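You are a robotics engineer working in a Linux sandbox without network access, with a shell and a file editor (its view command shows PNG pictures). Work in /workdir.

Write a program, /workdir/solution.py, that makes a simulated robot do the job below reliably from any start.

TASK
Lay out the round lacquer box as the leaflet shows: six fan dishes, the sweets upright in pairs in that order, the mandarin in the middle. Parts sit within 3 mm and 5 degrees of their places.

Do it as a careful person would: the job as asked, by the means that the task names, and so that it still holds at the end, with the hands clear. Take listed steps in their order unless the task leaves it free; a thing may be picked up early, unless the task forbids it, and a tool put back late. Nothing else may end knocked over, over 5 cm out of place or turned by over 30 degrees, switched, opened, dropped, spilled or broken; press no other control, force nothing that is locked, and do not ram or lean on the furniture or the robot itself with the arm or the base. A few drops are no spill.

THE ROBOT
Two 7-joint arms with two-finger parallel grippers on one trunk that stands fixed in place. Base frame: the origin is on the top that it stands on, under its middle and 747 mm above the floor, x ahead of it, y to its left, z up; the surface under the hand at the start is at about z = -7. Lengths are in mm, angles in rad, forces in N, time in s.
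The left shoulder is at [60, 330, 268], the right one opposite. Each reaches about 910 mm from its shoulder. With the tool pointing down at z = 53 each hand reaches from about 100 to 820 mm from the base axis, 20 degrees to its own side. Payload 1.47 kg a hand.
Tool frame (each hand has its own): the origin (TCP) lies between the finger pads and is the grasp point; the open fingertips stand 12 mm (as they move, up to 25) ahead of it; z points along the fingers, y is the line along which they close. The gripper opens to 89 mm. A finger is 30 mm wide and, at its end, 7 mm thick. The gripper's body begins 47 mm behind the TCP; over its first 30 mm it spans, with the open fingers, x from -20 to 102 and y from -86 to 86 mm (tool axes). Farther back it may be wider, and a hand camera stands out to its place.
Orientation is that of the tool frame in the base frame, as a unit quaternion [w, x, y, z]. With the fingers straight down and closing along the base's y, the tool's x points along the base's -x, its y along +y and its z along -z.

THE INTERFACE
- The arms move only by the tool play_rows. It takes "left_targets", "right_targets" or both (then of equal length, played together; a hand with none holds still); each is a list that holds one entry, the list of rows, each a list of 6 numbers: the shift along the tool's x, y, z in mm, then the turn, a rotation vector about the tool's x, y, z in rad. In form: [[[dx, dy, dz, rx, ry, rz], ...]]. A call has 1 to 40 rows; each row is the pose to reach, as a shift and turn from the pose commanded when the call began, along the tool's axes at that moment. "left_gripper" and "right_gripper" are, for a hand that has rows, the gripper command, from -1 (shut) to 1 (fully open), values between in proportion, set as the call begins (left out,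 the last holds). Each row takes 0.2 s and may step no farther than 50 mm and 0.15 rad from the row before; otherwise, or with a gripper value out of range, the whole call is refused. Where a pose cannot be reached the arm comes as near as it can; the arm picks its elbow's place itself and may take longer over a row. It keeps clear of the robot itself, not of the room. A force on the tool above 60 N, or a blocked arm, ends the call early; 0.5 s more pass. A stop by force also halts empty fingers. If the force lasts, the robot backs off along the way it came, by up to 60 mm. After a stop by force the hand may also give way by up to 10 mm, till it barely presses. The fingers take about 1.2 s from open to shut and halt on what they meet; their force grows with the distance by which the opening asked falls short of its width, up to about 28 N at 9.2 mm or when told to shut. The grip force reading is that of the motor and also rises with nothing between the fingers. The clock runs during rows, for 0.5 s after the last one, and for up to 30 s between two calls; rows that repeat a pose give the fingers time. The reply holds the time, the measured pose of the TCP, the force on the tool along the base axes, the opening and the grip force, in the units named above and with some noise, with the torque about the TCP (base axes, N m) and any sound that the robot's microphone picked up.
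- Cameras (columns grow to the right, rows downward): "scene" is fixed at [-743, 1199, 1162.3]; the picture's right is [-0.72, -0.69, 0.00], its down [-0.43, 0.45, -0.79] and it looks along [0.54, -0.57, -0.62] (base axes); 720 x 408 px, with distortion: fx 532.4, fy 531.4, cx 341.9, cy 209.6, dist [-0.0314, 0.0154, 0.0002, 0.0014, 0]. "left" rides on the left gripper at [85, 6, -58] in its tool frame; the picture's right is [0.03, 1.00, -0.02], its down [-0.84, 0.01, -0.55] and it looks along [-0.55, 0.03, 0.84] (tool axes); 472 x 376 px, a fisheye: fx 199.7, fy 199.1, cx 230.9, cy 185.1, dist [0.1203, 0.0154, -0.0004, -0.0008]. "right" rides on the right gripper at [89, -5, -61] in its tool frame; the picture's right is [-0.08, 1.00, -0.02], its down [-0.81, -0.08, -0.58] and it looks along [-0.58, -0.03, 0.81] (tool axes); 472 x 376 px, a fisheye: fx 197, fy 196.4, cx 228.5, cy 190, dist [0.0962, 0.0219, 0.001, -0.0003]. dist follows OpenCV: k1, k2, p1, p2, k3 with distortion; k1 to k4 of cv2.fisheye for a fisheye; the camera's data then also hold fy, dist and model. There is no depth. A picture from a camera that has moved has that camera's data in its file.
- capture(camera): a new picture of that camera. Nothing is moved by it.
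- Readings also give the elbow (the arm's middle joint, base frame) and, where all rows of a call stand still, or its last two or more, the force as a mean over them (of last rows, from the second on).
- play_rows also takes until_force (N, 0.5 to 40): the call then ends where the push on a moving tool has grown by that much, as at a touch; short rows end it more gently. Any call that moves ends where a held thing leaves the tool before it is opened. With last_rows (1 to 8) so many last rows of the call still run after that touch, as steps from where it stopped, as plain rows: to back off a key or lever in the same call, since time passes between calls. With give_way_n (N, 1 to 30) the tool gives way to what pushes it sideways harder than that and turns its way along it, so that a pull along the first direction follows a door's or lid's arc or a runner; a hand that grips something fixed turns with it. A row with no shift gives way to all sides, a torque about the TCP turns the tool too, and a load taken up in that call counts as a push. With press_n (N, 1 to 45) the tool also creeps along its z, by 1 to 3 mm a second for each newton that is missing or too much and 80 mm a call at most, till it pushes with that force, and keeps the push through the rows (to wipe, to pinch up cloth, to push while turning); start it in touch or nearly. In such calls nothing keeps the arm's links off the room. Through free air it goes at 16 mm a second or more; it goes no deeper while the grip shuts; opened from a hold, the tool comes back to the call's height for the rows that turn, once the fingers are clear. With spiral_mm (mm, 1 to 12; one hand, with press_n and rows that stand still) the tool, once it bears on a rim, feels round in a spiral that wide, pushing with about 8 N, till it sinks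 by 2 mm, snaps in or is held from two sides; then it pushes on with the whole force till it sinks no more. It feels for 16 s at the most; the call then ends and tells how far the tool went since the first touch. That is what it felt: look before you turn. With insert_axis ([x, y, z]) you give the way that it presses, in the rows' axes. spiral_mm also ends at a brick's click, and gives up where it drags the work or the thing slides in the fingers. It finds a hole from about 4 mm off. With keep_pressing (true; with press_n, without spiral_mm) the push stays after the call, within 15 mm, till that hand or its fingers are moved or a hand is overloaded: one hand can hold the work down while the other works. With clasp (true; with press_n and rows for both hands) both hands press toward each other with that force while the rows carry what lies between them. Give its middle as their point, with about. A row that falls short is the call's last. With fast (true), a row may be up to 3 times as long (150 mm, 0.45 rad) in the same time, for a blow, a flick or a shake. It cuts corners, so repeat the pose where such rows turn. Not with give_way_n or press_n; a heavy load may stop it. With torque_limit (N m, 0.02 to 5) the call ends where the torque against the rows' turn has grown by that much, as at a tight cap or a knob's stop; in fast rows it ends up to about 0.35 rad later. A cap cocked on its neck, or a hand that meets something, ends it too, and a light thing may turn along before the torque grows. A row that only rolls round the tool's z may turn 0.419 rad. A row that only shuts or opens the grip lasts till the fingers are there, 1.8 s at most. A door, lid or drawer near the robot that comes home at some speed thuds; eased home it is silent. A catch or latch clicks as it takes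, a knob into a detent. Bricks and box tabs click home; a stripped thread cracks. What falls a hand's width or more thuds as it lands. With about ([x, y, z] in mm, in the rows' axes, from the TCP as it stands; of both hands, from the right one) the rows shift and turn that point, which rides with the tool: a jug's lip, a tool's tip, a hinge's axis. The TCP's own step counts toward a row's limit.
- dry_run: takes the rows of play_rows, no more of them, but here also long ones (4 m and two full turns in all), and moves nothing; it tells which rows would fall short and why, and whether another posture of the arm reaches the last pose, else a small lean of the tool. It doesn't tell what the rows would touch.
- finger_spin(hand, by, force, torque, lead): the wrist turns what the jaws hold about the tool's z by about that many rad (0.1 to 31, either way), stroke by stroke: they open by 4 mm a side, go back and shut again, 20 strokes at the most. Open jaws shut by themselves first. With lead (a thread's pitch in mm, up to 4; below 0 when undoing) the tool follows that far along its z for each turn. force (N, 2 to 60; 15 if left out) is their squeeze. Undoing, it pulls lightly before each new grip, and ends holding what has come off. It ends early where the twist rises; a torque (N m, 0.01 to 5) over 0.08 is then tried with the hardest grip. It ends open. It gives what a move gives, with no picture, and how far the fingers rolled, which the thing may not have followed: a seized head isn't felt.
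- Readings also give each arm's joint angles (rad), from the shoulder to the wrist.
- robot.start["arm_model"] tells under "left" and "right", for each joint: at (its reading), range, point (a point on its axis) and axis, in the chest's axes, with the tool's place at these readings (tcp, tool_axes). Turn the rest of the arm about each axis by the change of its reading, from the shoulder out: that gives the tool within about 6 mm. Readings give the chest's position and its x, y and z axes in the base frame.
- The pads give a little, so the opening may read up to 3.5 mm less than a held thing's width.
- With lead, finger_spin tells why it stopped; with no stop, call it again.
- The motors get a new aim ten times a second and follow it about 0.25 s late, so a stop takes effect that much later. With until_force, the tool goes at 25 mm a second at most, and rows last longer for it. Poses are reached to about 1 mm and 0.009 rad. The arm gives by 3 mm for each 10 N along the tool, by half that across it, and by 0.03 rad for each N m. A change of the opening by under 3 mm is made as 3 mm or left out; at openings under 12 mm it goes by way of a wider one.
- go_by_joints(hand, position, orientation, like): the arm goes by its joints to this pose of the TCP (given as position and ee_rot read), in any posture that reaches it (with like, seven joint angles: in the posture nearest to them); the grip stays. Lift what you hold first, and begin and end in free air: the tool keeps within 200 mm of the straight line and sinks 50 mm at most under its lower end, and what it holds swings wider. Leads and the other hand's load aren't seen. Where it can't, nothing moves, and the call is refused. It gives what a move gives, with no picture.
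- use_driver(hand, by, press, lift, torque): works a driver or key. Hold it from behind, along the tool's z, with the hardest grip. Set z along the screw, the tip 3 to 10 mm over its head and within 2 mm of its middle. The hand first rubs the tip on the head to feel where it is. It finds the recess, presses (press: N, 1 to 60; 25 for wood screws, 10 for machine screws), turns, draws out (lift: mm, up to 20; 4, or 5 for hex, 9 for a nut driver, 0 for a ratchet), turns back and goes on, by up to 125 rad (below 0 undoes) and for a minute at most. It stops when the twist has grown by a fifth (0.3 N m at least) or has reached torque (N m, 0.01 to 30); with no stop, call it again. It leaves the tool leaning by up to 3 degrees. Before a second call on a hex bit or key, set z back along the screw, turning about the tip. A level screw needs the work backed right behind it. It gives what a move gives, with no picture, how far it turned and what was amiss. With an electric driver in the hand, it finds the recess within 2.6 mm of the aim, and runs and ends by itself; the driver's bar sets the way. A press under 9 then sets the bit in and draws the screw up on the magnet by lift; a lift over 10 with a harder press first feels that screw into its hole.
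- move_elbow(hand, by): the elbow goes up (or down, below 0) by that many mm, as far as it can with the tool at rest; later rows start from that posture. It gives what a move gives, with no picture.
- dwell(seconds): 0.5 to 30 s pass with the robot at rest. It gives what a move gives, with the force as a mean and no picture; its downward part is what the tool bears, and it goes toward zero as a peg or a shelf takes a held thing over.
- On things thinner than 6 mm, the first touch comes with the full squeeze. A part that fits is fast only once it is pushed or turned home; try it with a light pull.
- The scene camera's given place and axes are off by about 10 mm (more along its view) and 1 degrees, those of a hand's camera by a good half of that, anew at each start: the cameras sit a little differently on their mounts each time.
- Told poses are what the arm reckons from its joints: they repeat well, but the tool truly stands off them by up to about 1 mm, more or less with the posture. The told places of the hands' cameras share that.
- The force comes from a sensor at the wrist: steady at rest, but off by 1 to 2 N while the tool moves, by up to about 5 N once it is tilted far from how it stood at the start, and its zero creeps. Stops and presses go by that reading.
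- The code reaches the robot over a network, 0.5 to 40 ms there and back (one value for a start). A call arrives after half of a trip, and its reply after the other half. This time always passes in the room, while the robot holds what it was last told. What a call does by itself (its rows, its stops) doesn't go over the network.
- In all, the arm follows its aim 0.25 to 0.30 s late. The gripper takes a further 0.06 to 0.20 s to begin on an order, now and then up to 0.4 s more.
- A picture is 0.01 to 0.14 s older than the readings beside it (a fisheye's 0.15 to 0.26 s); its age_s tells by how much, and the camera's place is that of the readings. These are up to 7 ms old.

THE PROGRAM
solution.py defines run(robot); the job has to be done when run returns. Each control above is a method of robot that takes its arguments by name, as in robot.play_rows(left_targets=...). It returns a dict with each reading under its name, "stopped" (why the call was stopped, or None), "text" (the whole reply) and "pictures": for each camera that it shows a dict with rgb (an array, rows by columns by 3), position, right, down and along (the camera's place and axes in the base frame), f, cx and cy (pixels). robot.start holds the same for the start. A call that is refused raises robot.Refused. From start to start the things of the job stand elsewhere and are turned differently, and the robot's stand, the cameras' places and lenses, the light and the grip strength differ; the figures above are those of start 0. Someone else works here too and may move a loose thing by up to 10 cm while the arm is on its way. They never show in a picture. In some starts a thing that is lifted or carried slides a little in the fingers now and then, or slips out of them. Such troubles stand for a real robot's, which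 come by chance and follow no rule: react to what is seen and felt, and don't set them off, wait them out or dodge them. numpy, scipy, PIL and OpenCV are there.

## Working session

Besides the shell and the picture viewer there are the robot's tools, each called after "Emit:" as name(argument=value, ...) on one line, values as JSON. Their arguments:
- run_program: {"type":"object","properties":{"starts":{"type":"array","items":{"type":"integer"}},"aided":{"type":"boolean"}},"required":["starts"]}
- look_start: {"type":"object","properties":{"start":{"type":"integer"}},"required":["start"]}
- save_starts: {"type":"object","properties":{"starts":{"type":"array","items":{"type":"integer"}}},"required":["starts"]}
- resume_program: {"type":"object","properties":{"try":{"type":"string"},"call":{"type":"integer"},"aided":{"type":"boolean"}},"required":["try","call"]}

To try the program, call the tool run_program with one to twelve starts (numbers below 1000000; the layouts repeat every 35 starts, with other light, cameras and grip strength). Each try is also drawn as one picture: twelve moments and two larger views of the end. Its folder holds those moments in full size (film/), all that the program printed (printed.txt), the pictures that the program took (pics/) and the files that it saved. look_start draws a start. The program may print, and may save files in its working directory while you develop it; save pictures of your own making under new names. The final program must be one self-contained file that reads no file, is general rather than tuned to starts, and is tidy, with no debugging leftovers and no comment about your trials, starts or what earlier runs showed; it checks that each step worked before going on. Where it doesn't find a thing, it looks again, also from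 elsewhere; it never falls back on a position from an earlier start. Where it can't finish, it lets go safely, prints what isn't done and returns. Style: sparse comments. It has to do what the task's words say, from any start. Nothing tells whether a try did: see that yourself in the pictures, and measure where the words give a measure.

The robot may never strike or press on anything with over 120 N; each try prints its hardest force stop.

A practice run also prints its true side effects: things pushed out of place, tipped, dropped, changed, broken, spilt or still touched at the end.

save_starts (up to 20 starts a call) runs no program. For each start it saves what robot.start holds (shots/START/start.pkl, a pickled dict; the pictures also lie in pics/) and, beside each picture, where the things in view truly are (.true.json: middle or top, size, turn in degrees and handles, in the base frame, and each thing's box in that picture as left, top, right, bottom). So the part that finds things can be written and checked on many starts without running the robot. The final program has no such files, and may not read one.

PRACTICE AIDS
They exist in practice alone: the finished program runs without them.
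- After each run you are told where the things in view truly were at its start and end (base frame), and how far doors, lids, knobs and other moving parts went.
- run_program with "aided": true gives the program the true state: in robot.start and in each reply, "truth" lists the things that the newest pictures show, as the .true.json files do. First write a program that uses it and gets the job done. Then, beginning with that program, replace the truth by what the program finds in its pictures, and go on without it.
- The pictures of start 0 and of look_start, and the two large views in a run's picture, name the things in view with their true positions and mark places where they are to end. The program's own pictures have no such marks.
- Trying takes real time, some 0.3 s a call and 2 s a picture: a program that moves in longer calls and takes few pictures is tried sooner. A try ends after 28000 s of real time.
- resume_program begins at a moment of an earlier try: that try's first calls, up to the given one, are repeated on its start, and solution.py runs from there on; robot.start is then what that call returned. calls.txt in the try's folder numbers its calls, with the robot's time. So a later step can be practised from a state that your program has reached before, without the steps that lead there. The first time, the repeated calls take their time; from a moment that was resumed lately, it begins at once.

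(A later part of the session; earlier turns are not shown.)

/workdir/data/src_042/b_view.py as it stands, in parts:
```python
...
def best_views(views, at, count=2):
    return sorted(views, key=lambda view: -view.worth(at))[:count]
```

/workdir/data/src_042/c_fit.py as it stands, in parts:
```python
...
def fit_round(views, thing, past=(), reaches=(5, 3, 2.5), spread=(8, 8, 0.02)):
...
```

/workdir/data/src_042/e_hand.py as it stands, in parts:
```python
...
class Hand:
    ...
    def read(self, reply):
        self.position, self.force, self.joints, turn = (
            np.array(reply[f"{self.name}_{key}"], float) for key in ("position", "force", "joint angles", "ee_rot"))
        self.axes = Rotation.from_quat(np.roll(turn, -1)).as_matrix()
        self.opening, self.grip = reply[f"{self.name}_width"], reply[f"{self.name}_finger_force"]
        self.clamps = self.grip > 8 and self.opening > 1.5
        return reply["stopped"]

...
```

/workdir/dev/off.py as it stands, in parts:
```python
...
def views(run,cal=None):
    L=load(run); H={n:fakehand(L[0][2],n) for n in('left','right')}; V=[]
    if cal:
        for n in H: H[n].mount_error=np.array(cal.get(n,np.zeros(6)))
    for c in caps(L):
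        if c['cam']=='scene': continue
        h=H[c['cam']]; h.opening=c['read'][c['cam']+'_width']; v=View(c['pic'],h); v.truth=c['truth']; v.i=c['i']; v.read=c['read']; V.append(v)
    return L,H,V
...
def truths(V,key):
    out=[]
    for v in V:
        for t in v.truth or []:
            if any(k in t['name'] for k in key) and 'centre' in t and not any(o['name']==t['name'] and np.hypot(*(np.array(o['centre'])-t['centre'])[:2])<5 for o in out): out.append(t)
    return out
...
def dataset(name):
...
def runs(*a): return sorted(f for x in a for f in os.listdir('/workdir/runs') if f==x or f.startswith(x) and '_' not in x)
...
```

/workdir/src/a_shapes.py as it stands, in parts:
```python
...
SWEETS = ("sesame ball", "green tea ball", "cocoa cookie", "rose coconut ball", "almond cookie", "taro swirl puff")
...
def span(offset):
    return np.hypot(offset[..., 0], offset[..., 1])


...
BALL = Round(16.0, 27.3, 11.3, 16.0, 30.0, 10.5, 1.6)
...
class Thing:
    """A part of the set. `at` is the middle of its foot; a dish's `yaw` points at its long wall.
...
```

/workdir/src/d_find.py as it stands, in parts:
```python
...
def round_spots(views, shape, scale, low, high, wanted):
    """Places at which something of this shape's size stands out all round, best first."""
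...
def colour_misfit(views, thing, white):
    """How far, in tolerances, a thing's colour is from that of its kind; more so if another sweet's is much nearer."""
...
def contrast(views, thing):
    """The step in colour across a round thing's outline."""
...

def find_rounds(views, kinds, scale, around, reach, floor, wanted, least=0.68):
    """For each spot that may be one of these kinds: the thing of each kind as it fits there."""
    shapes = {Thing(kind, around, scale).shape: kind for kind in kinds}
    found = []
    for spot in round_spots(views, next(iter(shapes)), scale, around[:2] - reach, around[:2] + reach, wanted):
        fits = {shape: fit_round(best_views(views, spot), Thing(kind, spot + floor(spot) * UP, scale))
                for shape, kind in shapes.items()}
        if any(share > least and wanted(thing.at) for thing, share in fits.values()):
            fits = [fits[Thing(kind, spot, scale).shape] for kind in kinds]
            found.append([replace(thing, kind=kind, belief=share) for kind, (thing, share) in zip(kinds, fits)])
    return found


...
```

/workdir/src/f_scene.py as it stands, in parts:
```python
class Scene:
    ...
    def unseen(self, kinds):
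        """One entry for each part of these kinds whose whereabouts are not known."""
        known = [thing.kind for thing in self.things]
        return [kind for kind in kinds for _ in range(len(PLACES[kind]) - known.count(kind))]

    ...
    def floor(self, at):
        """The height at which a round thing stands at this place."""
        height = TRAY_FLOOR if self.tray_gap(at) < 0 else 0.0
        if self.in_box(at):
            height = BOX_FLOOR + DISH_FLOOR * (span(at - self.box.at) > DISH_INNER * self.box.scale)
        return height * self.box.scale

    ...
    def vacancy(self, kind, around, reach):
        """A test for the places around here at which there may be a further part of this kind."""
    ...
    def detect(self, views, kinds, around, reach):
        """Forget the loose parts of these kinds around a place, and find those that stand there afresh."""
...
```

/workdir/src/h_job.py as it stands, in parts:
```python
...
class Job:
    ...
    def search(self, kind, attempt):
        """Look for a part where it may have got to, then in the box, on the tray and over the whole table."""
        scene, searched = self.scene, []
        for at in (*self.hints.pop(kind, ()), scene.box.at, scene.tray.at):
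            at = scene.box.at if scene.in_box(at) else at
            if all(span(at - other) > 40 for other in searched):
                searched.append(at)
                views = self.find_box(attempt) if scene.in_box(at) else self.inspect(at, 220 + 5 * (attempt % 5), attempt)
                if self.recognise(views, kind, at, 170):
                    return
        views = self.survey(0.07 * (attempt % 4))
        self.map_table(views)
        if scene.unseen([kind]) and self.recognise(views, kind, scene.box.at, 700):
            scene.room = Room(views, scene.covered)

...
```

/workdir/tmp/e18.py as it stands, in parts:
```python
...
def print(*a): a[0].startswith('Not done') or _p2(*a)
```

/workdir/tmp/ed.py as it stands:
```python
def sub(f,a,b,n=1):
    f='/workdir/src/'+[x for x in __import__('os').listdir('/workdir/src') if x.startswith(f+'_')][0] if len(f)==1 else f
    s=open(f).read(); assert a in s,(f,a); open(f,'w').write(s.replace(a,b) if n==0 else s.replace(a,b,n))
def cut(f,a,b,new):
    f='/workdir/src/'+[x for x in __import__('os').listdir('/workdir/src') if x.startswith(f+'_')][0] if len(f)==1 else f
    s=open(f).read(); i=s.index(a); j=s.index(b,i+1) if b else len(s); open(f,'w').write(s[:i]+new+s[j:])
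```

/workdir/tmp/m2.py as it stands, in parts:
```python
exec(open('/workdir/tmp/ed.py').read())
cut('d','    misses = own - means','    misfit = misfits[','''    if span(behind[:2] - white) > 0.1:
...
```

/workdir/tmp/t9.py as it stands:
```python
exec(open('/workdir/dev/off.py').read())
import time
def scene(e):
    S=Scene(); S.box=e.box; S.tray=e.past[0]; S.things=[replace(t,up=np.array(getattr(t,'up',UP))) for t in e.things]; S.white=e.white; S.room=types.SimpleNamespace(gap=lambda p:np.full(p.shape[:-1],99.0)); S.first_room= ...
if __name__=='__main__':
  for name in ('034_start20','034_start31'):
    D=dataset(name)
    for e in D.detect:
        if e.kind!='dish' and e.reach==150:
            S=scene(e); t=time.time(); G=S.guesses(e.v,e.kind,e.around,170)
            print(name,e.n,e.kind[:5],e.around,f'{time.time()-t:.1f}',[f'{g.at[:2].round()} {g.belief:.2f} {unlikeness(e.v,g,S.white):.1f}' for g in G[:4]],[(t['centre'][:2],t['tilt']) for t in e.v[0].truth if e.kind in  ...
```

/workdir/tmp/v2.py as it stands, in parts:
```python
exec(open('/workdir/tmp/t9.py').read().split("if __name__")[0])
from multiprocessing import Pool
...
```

```bash
cd /workdir && cat tmp/q5.py; python tmp/q5.py 042_start89 348 380 | cut -c1-230; python tmp/q5.py 042_start89 932 942 | cut -c1-230;  python tmp/q5.py 042_start88 398 406 | cut -c1-230; ./sb 042_start89 372 480; grep -E "detect|CONFIRM|almon" runs/042_start89/notes.txt | grep -v track | cut -c1-170 | head -20
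```

```text
exec(open('/workdir/dev/off.py').read())
L=load(sys.argv[1])
for i in range(int(sys.argv[2]),int(sys.argv[3])):
    n,k,r=L[i]; h='right' if 'right_targets' in k or k.get('hand')=='right' or k.get('camera')=='right' else 'left'
    if 'refused' in r: print(i,n,r); continue
    t=r['text']; t=t[:t.index('clock')] if 'clock' in t else t
    print(i,n,h[0],len(k.get(h+'_targets',[[]])[0]),*[r.get(h+'_'+x) for x in('position','force','joint angles')],t[:230].replace('\n',' '))
348 dry_run r 14 None None None every row is in reach
349 dry_run r 5 None None None every row is in reach
350 play_rows r 10 [96.8, 129.4, 81.6] [0.1, -0.3, -0.4] [1.293, 0.23, 0.311, 2.234, -0.538, 0.782, 2.026] 
351 play_rows r 6 [-26.8, 167.1, 81.1] [0.1, 0.0, -0.5] [1.51, 0.363, 0.358, 2.054, -0.579, 0.853, 2.033] 
352 play_rows r 2 [-26.6, 167.0, 81.0] [0.2, -0.2, -0.6] [1.51, 0.361, 0.358, 2.056, -0.579, 0.853, 2.033] 
353 capture r 0 None None None taken
354 play_rows r 6 [36.5, 168.1, 80.8] [0.2, -0.3, -0.7] [1.429, 0.339, 0.309, 2.086, -0.559, 0.831, 2.023] 
355 play_rows r 4 [35.9, 168.2, 81.8] [0.3, -0.2, -0.7] [1.429, 0.335, 0.309, 2.086, -0.559, 0.833, 2.023] 
356 play_rows r 5 [35.9, 168.2, 81.8] [0.2, -0.2, -0.6] [1.429, 0.335, 0.309, 2.086, -0.559, 0.833, 2.023] 
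357 play_rows r 6 [35.9, 168.2, 81.8] [0.2, -0.4, -0.4] [1.429, 0.335, 0.309, 2.086, -0.559, 0.833, 2.023] 
358 play_rows r 9 [35.9, 168.2, 81.8] [0.2, -0.3, -0.5] [1.429, 0.335, 0.309, 2.086, -0.559, 0.833, 2.023] 
359 play_rows r 6 [38.4, 128.2, 84.3] [0.2, 0.0, -0.5] [1.41, 0.218, 0.323, 2.243, -0.539, 0.784, 2.028] 
360 play_rows r 15 [393.5, -148.0, 84.2] [0.3, -0.2, -0.5] [0.789, -0.014, -0.166, 2.529, -0.476, 0.707, 2.016] 
361 play_rows r 15 [393.6, -147.4, 324.2] [0.2, -0.1, -0.5] [1.11, -0.616, -0.468, 2.323, -0.339, 1.152, 0.29] 
362 play_rows r 4 [376.8, -157.6, 324.0] [0.3, -0.1, -0.5] [1.084, -0.686, -0.435, 2.37, -0.347, 1.18, 0.304] 
363 go_by_joints r 0 [375.9, -157.4, 323.8] [0.1, -0.4, -0.6] [0.51, -0.616, -0.007, 2.391, -0.005, 1.115, 0.005] 
364 dry_run r 17 None None None every row is in reach
365 dry_run r 10 None None None every row is in reach
366 play_rows r 9 [225.1, 12.3, 324.5] [0.3, 0.0, -0.5] [0.827, -0.56, 0.234, 2.337, 0.155, 1.105, -0.131] 
367 play_rows r 15 [224.7, 12.3, 81.8] [0.3, -0.2, -0.6] [0.037, -0.028, 1.208, 2.536, -0.438, 0.686, 1.988] 
368 play_rows r 11 [-27.0, 167.0, 81.2] [0.3, -0.1, -0.5] [0.915, 0.621, 1.058, 2.012, -0.979, 1.1, 2.272] 
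369 play_rows r 2 [-26.9, 167.0, 81.3] [0.1, 0.0, -0.5] [0.915, 0.62, 1.059, 2.014, -0.979, 1.098, 2.272] 
370 capture r 0 None None None taken
371 play_rows r 4 [9.9, 167.7, 81.9] [-0.1, 0.0, -0.7] [0.846, 0.59, 1.044, 2.033, -0.956, 1.077, 2.265] 
372 play_rows r 10 [9.7, 167.4, 79.0] [0.1, 0.0, -0.6] [0.759, 0.614, 1.077, 2.039, -0.867, 1.014, 2.229] 
373 play_rows r 4 [9.8, 167.5, 81.2] [0.3, 0.0, -0.7] [0.749, 0.607, 1.084, 2.046, -0.864, 1.004, 2.227] 
374 play_rows r 5 [9.9, 167.4, 81.1] [0.1, -0.1, -0.6] [0.749, 0.607, 1.084, 2.046, -0.864, 1.004, 2.227] 
375 play_rows r 6 [9.8, 167.4, 81.1] [0.2, 0.0, -0.6] [0.749, 0.607, 1.084, 2.046, -0.864, 1.004, 2.227] 
376 play_rows r 9 [9.8, 167.4, 81.1] [0.2, -0.1, -0.7] [0.749, 0.607, 1.084, 2.046, -0.864, 1.004, 2.227] 
377 play_rows r 6 [14.0, 127.9, 83.8] [0.2, 0.2, -0.5] [0.614, 0.503, 1.185, 2.199, -0.829, 0.949, 2.236] 
378 play_rows r 10 [293.8, 112.8, 84.9] [0.1, 0.0, -0.7] [0.246, 0.529, 0.983, 2.046, -0.768, 0.96, 2.162] 
379 play_rows r 16 [293.1, 112.6, 325.1] [0.0, 0.2, -0.6] [-0.515, 0.613, 1.929, 1.937, -0.689, 1.241, 0.494] 
932 dry_run r 6 None None None every row is in reach
933 play_rows r 16 [241.5, -138.0, 136.1] [0.0, 0.9, -0.4] [3.058, 1.583, -1.977, 2.908, 1.11, 1.382, 0.234] 
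934 capture r 0 None None None taken
935 play_rows r 21 [240.8, -686.7, 324.4] [0.3, 1.1, -0.6] [1.325, 0.572, -2.583, 2.271, 0.379, 1.143, -0.319] 
936 dry_run l 13 None None None every row is in reach
937 play_rows l 14 [435.6, 284.2, 324.9] [-0.4, -0.9, -0.9] [1.07, -0.768, -0.681, 2.313, -0.572, 1.257, 0.489] 
938 play_rows l 7 [435.7, 285.0, 164.4] [0.1, -1.2, -1.2] [1.089, -0.731, -1.031, 2.677, -0.846, 0.742, 0.344] 
939 play_rows l 17 [176.3, -161.9, 164.0] [-0.3, -1.0, -1.0] [3.042, -0.211, -1.714, 2.299, -0.253, 0.534, -0.075] 
940 play_rows l 5 [178.4, -162.2, 111.0] [0.0, -1.1, -1.1] [3.06, -1.164, -1.564, 2.229, -1.412, 1.075, 0.606] 
941 play_rows l 4 [177.9, -162.1, 111.2] [-0.4, -1.0, -1.0] [3.061, -1.161, -1.564, 2.229, -1.408, 1.075, 0.604] 
398 play_rows r 8 [176.7, 156.5, 68.7] [-1.0, -0.1, 0.0] [0.682, 0.421, 0.677, 2.1, -0.38, 0.742, -1.602] 
399 play_rows r 4 [163.3, 189.9, 68.4] [-1.6, -0.4, -0.3] [0.764, 0.513, 0.66, 1.969, -0.428, 0.803, -1.578] 
400 play_rows r 21 [163.0, 189.5, 33.9] [-1.1, -0.2, 0.0] [0.796, 0.581, 0.614, 1.977, -0.489, 0.733, -1.539] 
401 play_rows r 2 [162.9, 189.5, 33.9] [-1.2, -0.2, 0.1] [0.796, 0.581, 0.614, 1.977, -0.489, 0.733, -1.539] 
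402 play_rows r 2 [162.9, 189.5, 33.9] [-1.2, -0.1, -0.1] [0.796, 0.581, 0.614, 1.977, -0.489, 0.733, -1.539] 
403 play_rows r 5 [163.4, 188.9, 67.6] [-1.1, 0.1, -0.2] [0.759, 0.513, 0.663, 1.974, -0.431, 0.799, -1.576] 
404 play_rows r 15 [163.4, 189.1, 50.1] [-1.1, -0.1, -0.3] [0.777, 0.548, 0.641, 1.977, -0.463, 0.766, -1.555] 
405 play_rows r 15 [163.0, 189.7, 33.9] [-1.3, -0.6, 2.4] [0.794, 0.583, 0.618, 1.977, -0.492, 0.733, -1.536] 
372/p76 PRINT the arm fell short
385/p76 PLAN dish 5.71 [67 164 37 2.3 -0.3] None [160 -9. 37 2.3 -0.3]
411/p78 PLAN dish 0.40 [127 3.1 34 4.5 0.] (4,) [241 165 43 4.6 0.]
436/p81 PLAN sesam 1.03 [202 -159 37 1.5 0.] (0, 1) [276 31 46 1.9 0.]
466/p84 PUSH sesam 0.24 [283 27 54 0.7 0.] (0, 1) [287 28 54 0.7 0.]
76/p20 detect dish (array([291.6, 108.3,  -0. ]), 650) unseen ssggccrraattm ['d1.14E[-0.  -0.3  0.5] -0.6deg', 'd1.10E[-1.5 -0.9  0.5] 0.3deg', 'd1.06E[-1.  -0.4  0.5] 0.
76/p20 detect mandarin (array([291.6, 108.3,  -0. ]), 650) unseen ssggccrraatt ['m1.00[  80.6 -210.9    0. ]']
85/p22 detect dish (array([158.1, 423.9,   0. ]), 30) unseen ssggccrraatt ['d1.14E[-0.  -0.3  0.4] -0.6deg', 'd1.10E[-1.5 -0.9  0.4] 0.3deg', 'd1.06E[-1.  -0.4  0.4] 0.3d
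93/p24 detect dish (array([488.4,   8.7,   0. ]), 30) unseen ssggccrraatt ['d1.14E[-0.  -0.3  0.4] -0.6deg', 'd1.10E[-1.5 -0.9  0.4] 0.3deg', 'd1.06E[-1.  -0.4  0.4] 0.3d
99/p26 detect sesame ball (array([ 286.4, -166. ,    0. ]), 170) unseen da ['c1.00E[-0.3 -0.2  0.4]', 'c1.00E[-0.7 -1.3  0.4]', 't1.00[ 403.2 -105.9    4. ]', 't1.00[ 404
266/p50 CONFIRM dish False [250.7 160.4  15.1] None lean15 s0.34  true None
287/p57 CONFIRM dish False [280.5  30.9   7.8] None lean0 s0.50  true None
306/p65 detect dish (array([291.5, 108. ,   1.5]), 650) unseen a ['d0.87E[13.8 -6.2  0.4] -11.2deg']
306/p65 detect mandarin (array([291.5, 108. ,   1.5]), 650) unseen a ['m1.00[  81.  -210.2   -0. ]']
347/p74 CONFIRM dish True [ 40.3 186.3   0. ] None lean0 s0.81  true (0, array([ -0.3,  -2.3, -10.4]))
822/p125 PLAN almon right 2.14 [ 251.9 -119.2   36.8    5.2    0. ] (4, -1) [248.7 170.8  45.3   5.7   0. ] [  8.    0.  -32.8] 44.10
851/p128  MISS almon (4, -1) True [-2.7  1.4] 
852/p128 PUSH almon right 0.60 [253.2 175.7  49.8   3.5   0. ] (4, -1) [253.1 179.4  49.8   3.5   0. ] [  0.    0.  -38.7] 13.00
856/p129  MISS almon (4, -1) True [-2.6  1.7] 
865/p130  MISS almon (4, -1) True [-0.9  1.1] 
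876/p133 GUESS almon [291.6 108.5   0.1] ['[198.5 149.   11.3]0.67', '[184.9  88.2  11.3]0.65', '[386.5  87.3  11.3]0.50', '[370.3 167.8  11.3]0.56']
891/p138 CONFIRM almon False [196.  151.2  -0.2] None lean103 s0.32 1.60 true None
907/p143 CONFIRM almon False [187.7  91.5   7.8] None lean103 s0.42 1.60 true None
927/p148 CONFIRM almon False [382.3  86.9  17.1] None lean103 s0.35 1.60 true None
934/p150 GUESS almon [ 286.5 -165.9    0. ] ['[ 176.1 -229.6    4. ]0.79', '[161.8 -92.6   3.9]0.55', '[172.1 -66.3   4. ]0.56', '[403.  -79.1   4. ]0.66']
```

```bash
cd /workdir && grep -h "detect sesame" runs/0[34]*/notes.txt | sed -E 's/.*unseen ([a-z]*) .*/\1/' | sort | uniq -c; cat tmp/pp.py; python tmp/pp.py 042_start89 25 26 150
```

```text
     71 
      1 a
      1 da
      4 g
import sys,glob,numpy as np,cv2
from PIL import Image
ims=[]
for a in sys.argv[1:]:
    if not a.isdigit(): run=a; continue
    f=[x for x in sorted(glob.glob(f'/workdir/runs/{run}/pics/*.png'),key=lambda f:int(f.split('/')[-1].split('_')[0])) if not x.split('/')[-1].startswith('000')][int(a)-1]; im=np.array(Image.open(f).convert('RGB')); cv2.putText(im,f'{run} p{a}',(3,14),0,0.5,(255,255,0),1); ims.append(im)
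c=min(3,len(ims))
while len(ims)%c: ims.append(ims[0]*0)
Image.fromarray(np.vstack([np.hstack(ims[i:i+c]) for i in range(0,len(ims),c)])).save('/workdir/tmp/b.png')
```

View /workdir/tmp/b.png

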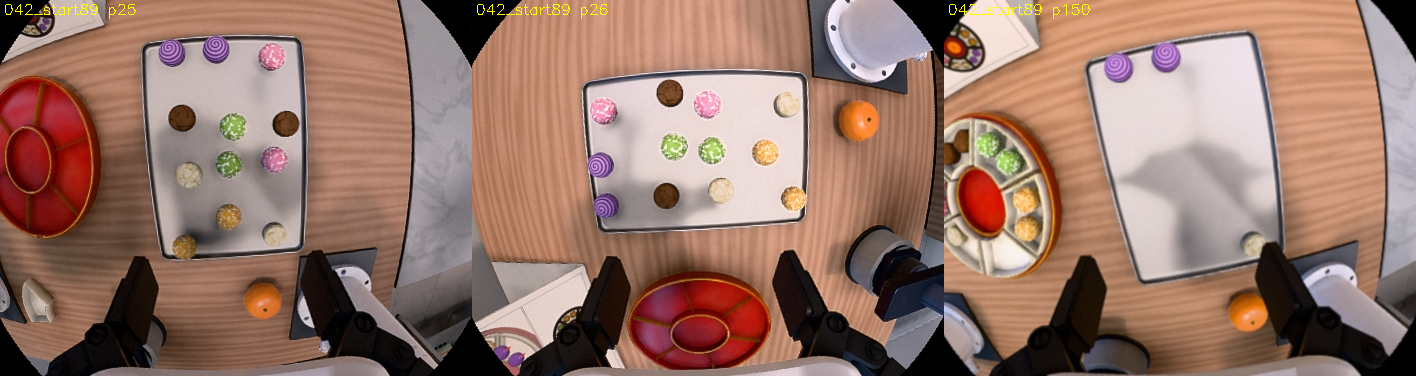

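```bash
cd /workdir && grep -l "detect sesame.*unseen [a-z]" runs/0[34]*/notes.txt; cat > tmp/v5.py <<'E'
exec(open('/workdir/tmp/t9.py').read().split("if __name__")[0])
for name in sys.argv[1:]:
    D=dataset(name); e=next(e for e in D.detect if len(e.kind)==6); S=scene(e)
    S.detect(e.v,SWEETS,e.around,170); print(name,S.unseen(SWEETS),S.white)
    T=[t for t in truths(D.views[:30],SWEETS) if all(span(np.array(t['centre'])-x.at)>6 for x in S.things)]
    vac=S.vacancy(SWEETS[0],e.around,170)
    sp=round_spots(e.v,BALL,S.box.scale,e.around[:2]-210,e.around[:2]+210,vac)
    for t in T:
        at=np.r_[t['centre'][:2],S.floor(np.array(t['centre']))]; near=[(k,(s-at)[:2]) for k,s in enumerate(sp) if span(s-at)<25]; print(' ',t['name'],at,near,len(sp))
        for a in [at]+[at+np.r_[d,0] for k,d in near]:
            f,sh=fit_round(best_views(e.v,at),Thing(t['name'],a,S.box.scale)); print('   ',f.at-at,round(sh,2),round(colour_misfit(e.v,f,S.white),2),round(contrast(e.v,f),2))
E
python tmp/v5.py $(grep -l "detect sesame.*unseen [a-z]" runs/0[34]*/notes.txt | cut -d/ -f2)
```

```text
runs/030_start24/notes.txt
runs/031_start24/notes.txt
runs/032_start24/notes.txt
runs/040_start73/notes.txt
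runs/042_start83/notes.txt
runs/042_start89/notes.txtTraceback (most recent call last):
  File "/workdir/tmp/v5.py", line 3, in <module>
    D=dataset(name); e=next(e for e in D.detect if len(e.kind)==6); S=scene(e)
                       ~~~~^^^^^^^^^^^^^^^^^^^^^^^^^^^^^^^^^^^^^^^
StopIteration
```

```bash
cd /workdir && python tmp/v5.py 040_start73 042_start83 042_start89;  grep -h "detect sesame" runs/040_start73/notes.txt runs/042_start83/notes.txt | cut -c1-100
```

```text
040_start73 ['green tea ball'] [-0.26  0.22]
  green tea ball [ 385.   -550.      4.27] [(0, array([1.58, 0.43]))] 20
    [0.27 0.34 0.  ] 0.6 1.0 0.26
    [0.27 0.34 0.  ] 0.6 1.0 0.26
042_start83 ['almond cookie'] [-0.21  0.07]
  almond cookie [ 179.   -604.      4.07] [(5, array([-5.04, -1.95]))] 22
    [-0.32 -0.84  0.  ] 0.91 0.87 0.12
    [-1.8  -0.45  0.  ] 0.67 0.94 0.09
042_start89 ['almond cookie'] [-0.2   0.15]
  almond cookie [ 182.   -223.      3.95] [(7, array([-5.23, -2.55]))] 18
    [-1.65 -0.96 -0.  ] 0.85 0.61 0.12
    [-4.73 -3.47  0.  ] 0.65 0.67 0.09
132/p36 detect sesame ball (array([ 309. , -548.5,    0. ]), 170) unseen g ['c1.00E[-0.3  0.7  0.9]'
89/p22 detect sesame ball (array([ 280.5, -608.1,    0. ]), 170) unseen a ['c1.00E[ 1.1 -0.6  0.3]',
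```

```bash
cd /workdir && python - <<'E'
exec(open('tmp/ed.py').read())
sub('d','wanted, least=0.68)','wanted, least=0.55)')
sub('h','(*self.hints.pop(kind, ()), scene.box.at, scene.tray.at)','(*self.hints.pop(kind, ()), scene.tray.at, scene.box.at)')
E
cat > tmp/v6.py <<'E'
exec(open('/workdir/tmp/t9.py').read().split("if __name__")[0])
from multiprocessing import Pool
def work(name):
    cv2.setNumThreads(1); D=dataset(name); e=next(e for e in D.detect if len(e.kind)==6); S=scene(e)
    S.detect(e.v,SWEETS,e.around,170)
    T=truths(e.v,SWEETS); err=[min([span(np.array(t['centre'])-x.at) for x in S.things if x.kind==t['name']]+[99]) for t in T]
    return f'{name[9:]}:{"".join(k[0] for k in S.unseen(SWEETS))}{max(err):.1f}'
with Pool(2) as p: print(*p.map(work,runs(*sys.argv[1:]),1))
E
python tmp/v6.py 039 040 042; ./mk
```

```text
34:4.5 41:1.8 49:1.9 50:0.9 52:1.2 53:2.9 55:2.1 56:1.7 59:1.1 62:3.1 64:2.4 66:1.9 72:1.5 73:1.7 76:1.6 77:2.3 79:1.5 81:1.6 82:2.0 83:2.0 84:2.4 85:1.7 86:1.4 87:1.1 88:3.4 89:5.9 90:1.8 91:2.3 92:3.1 93:1.7
2347 solution.py
```

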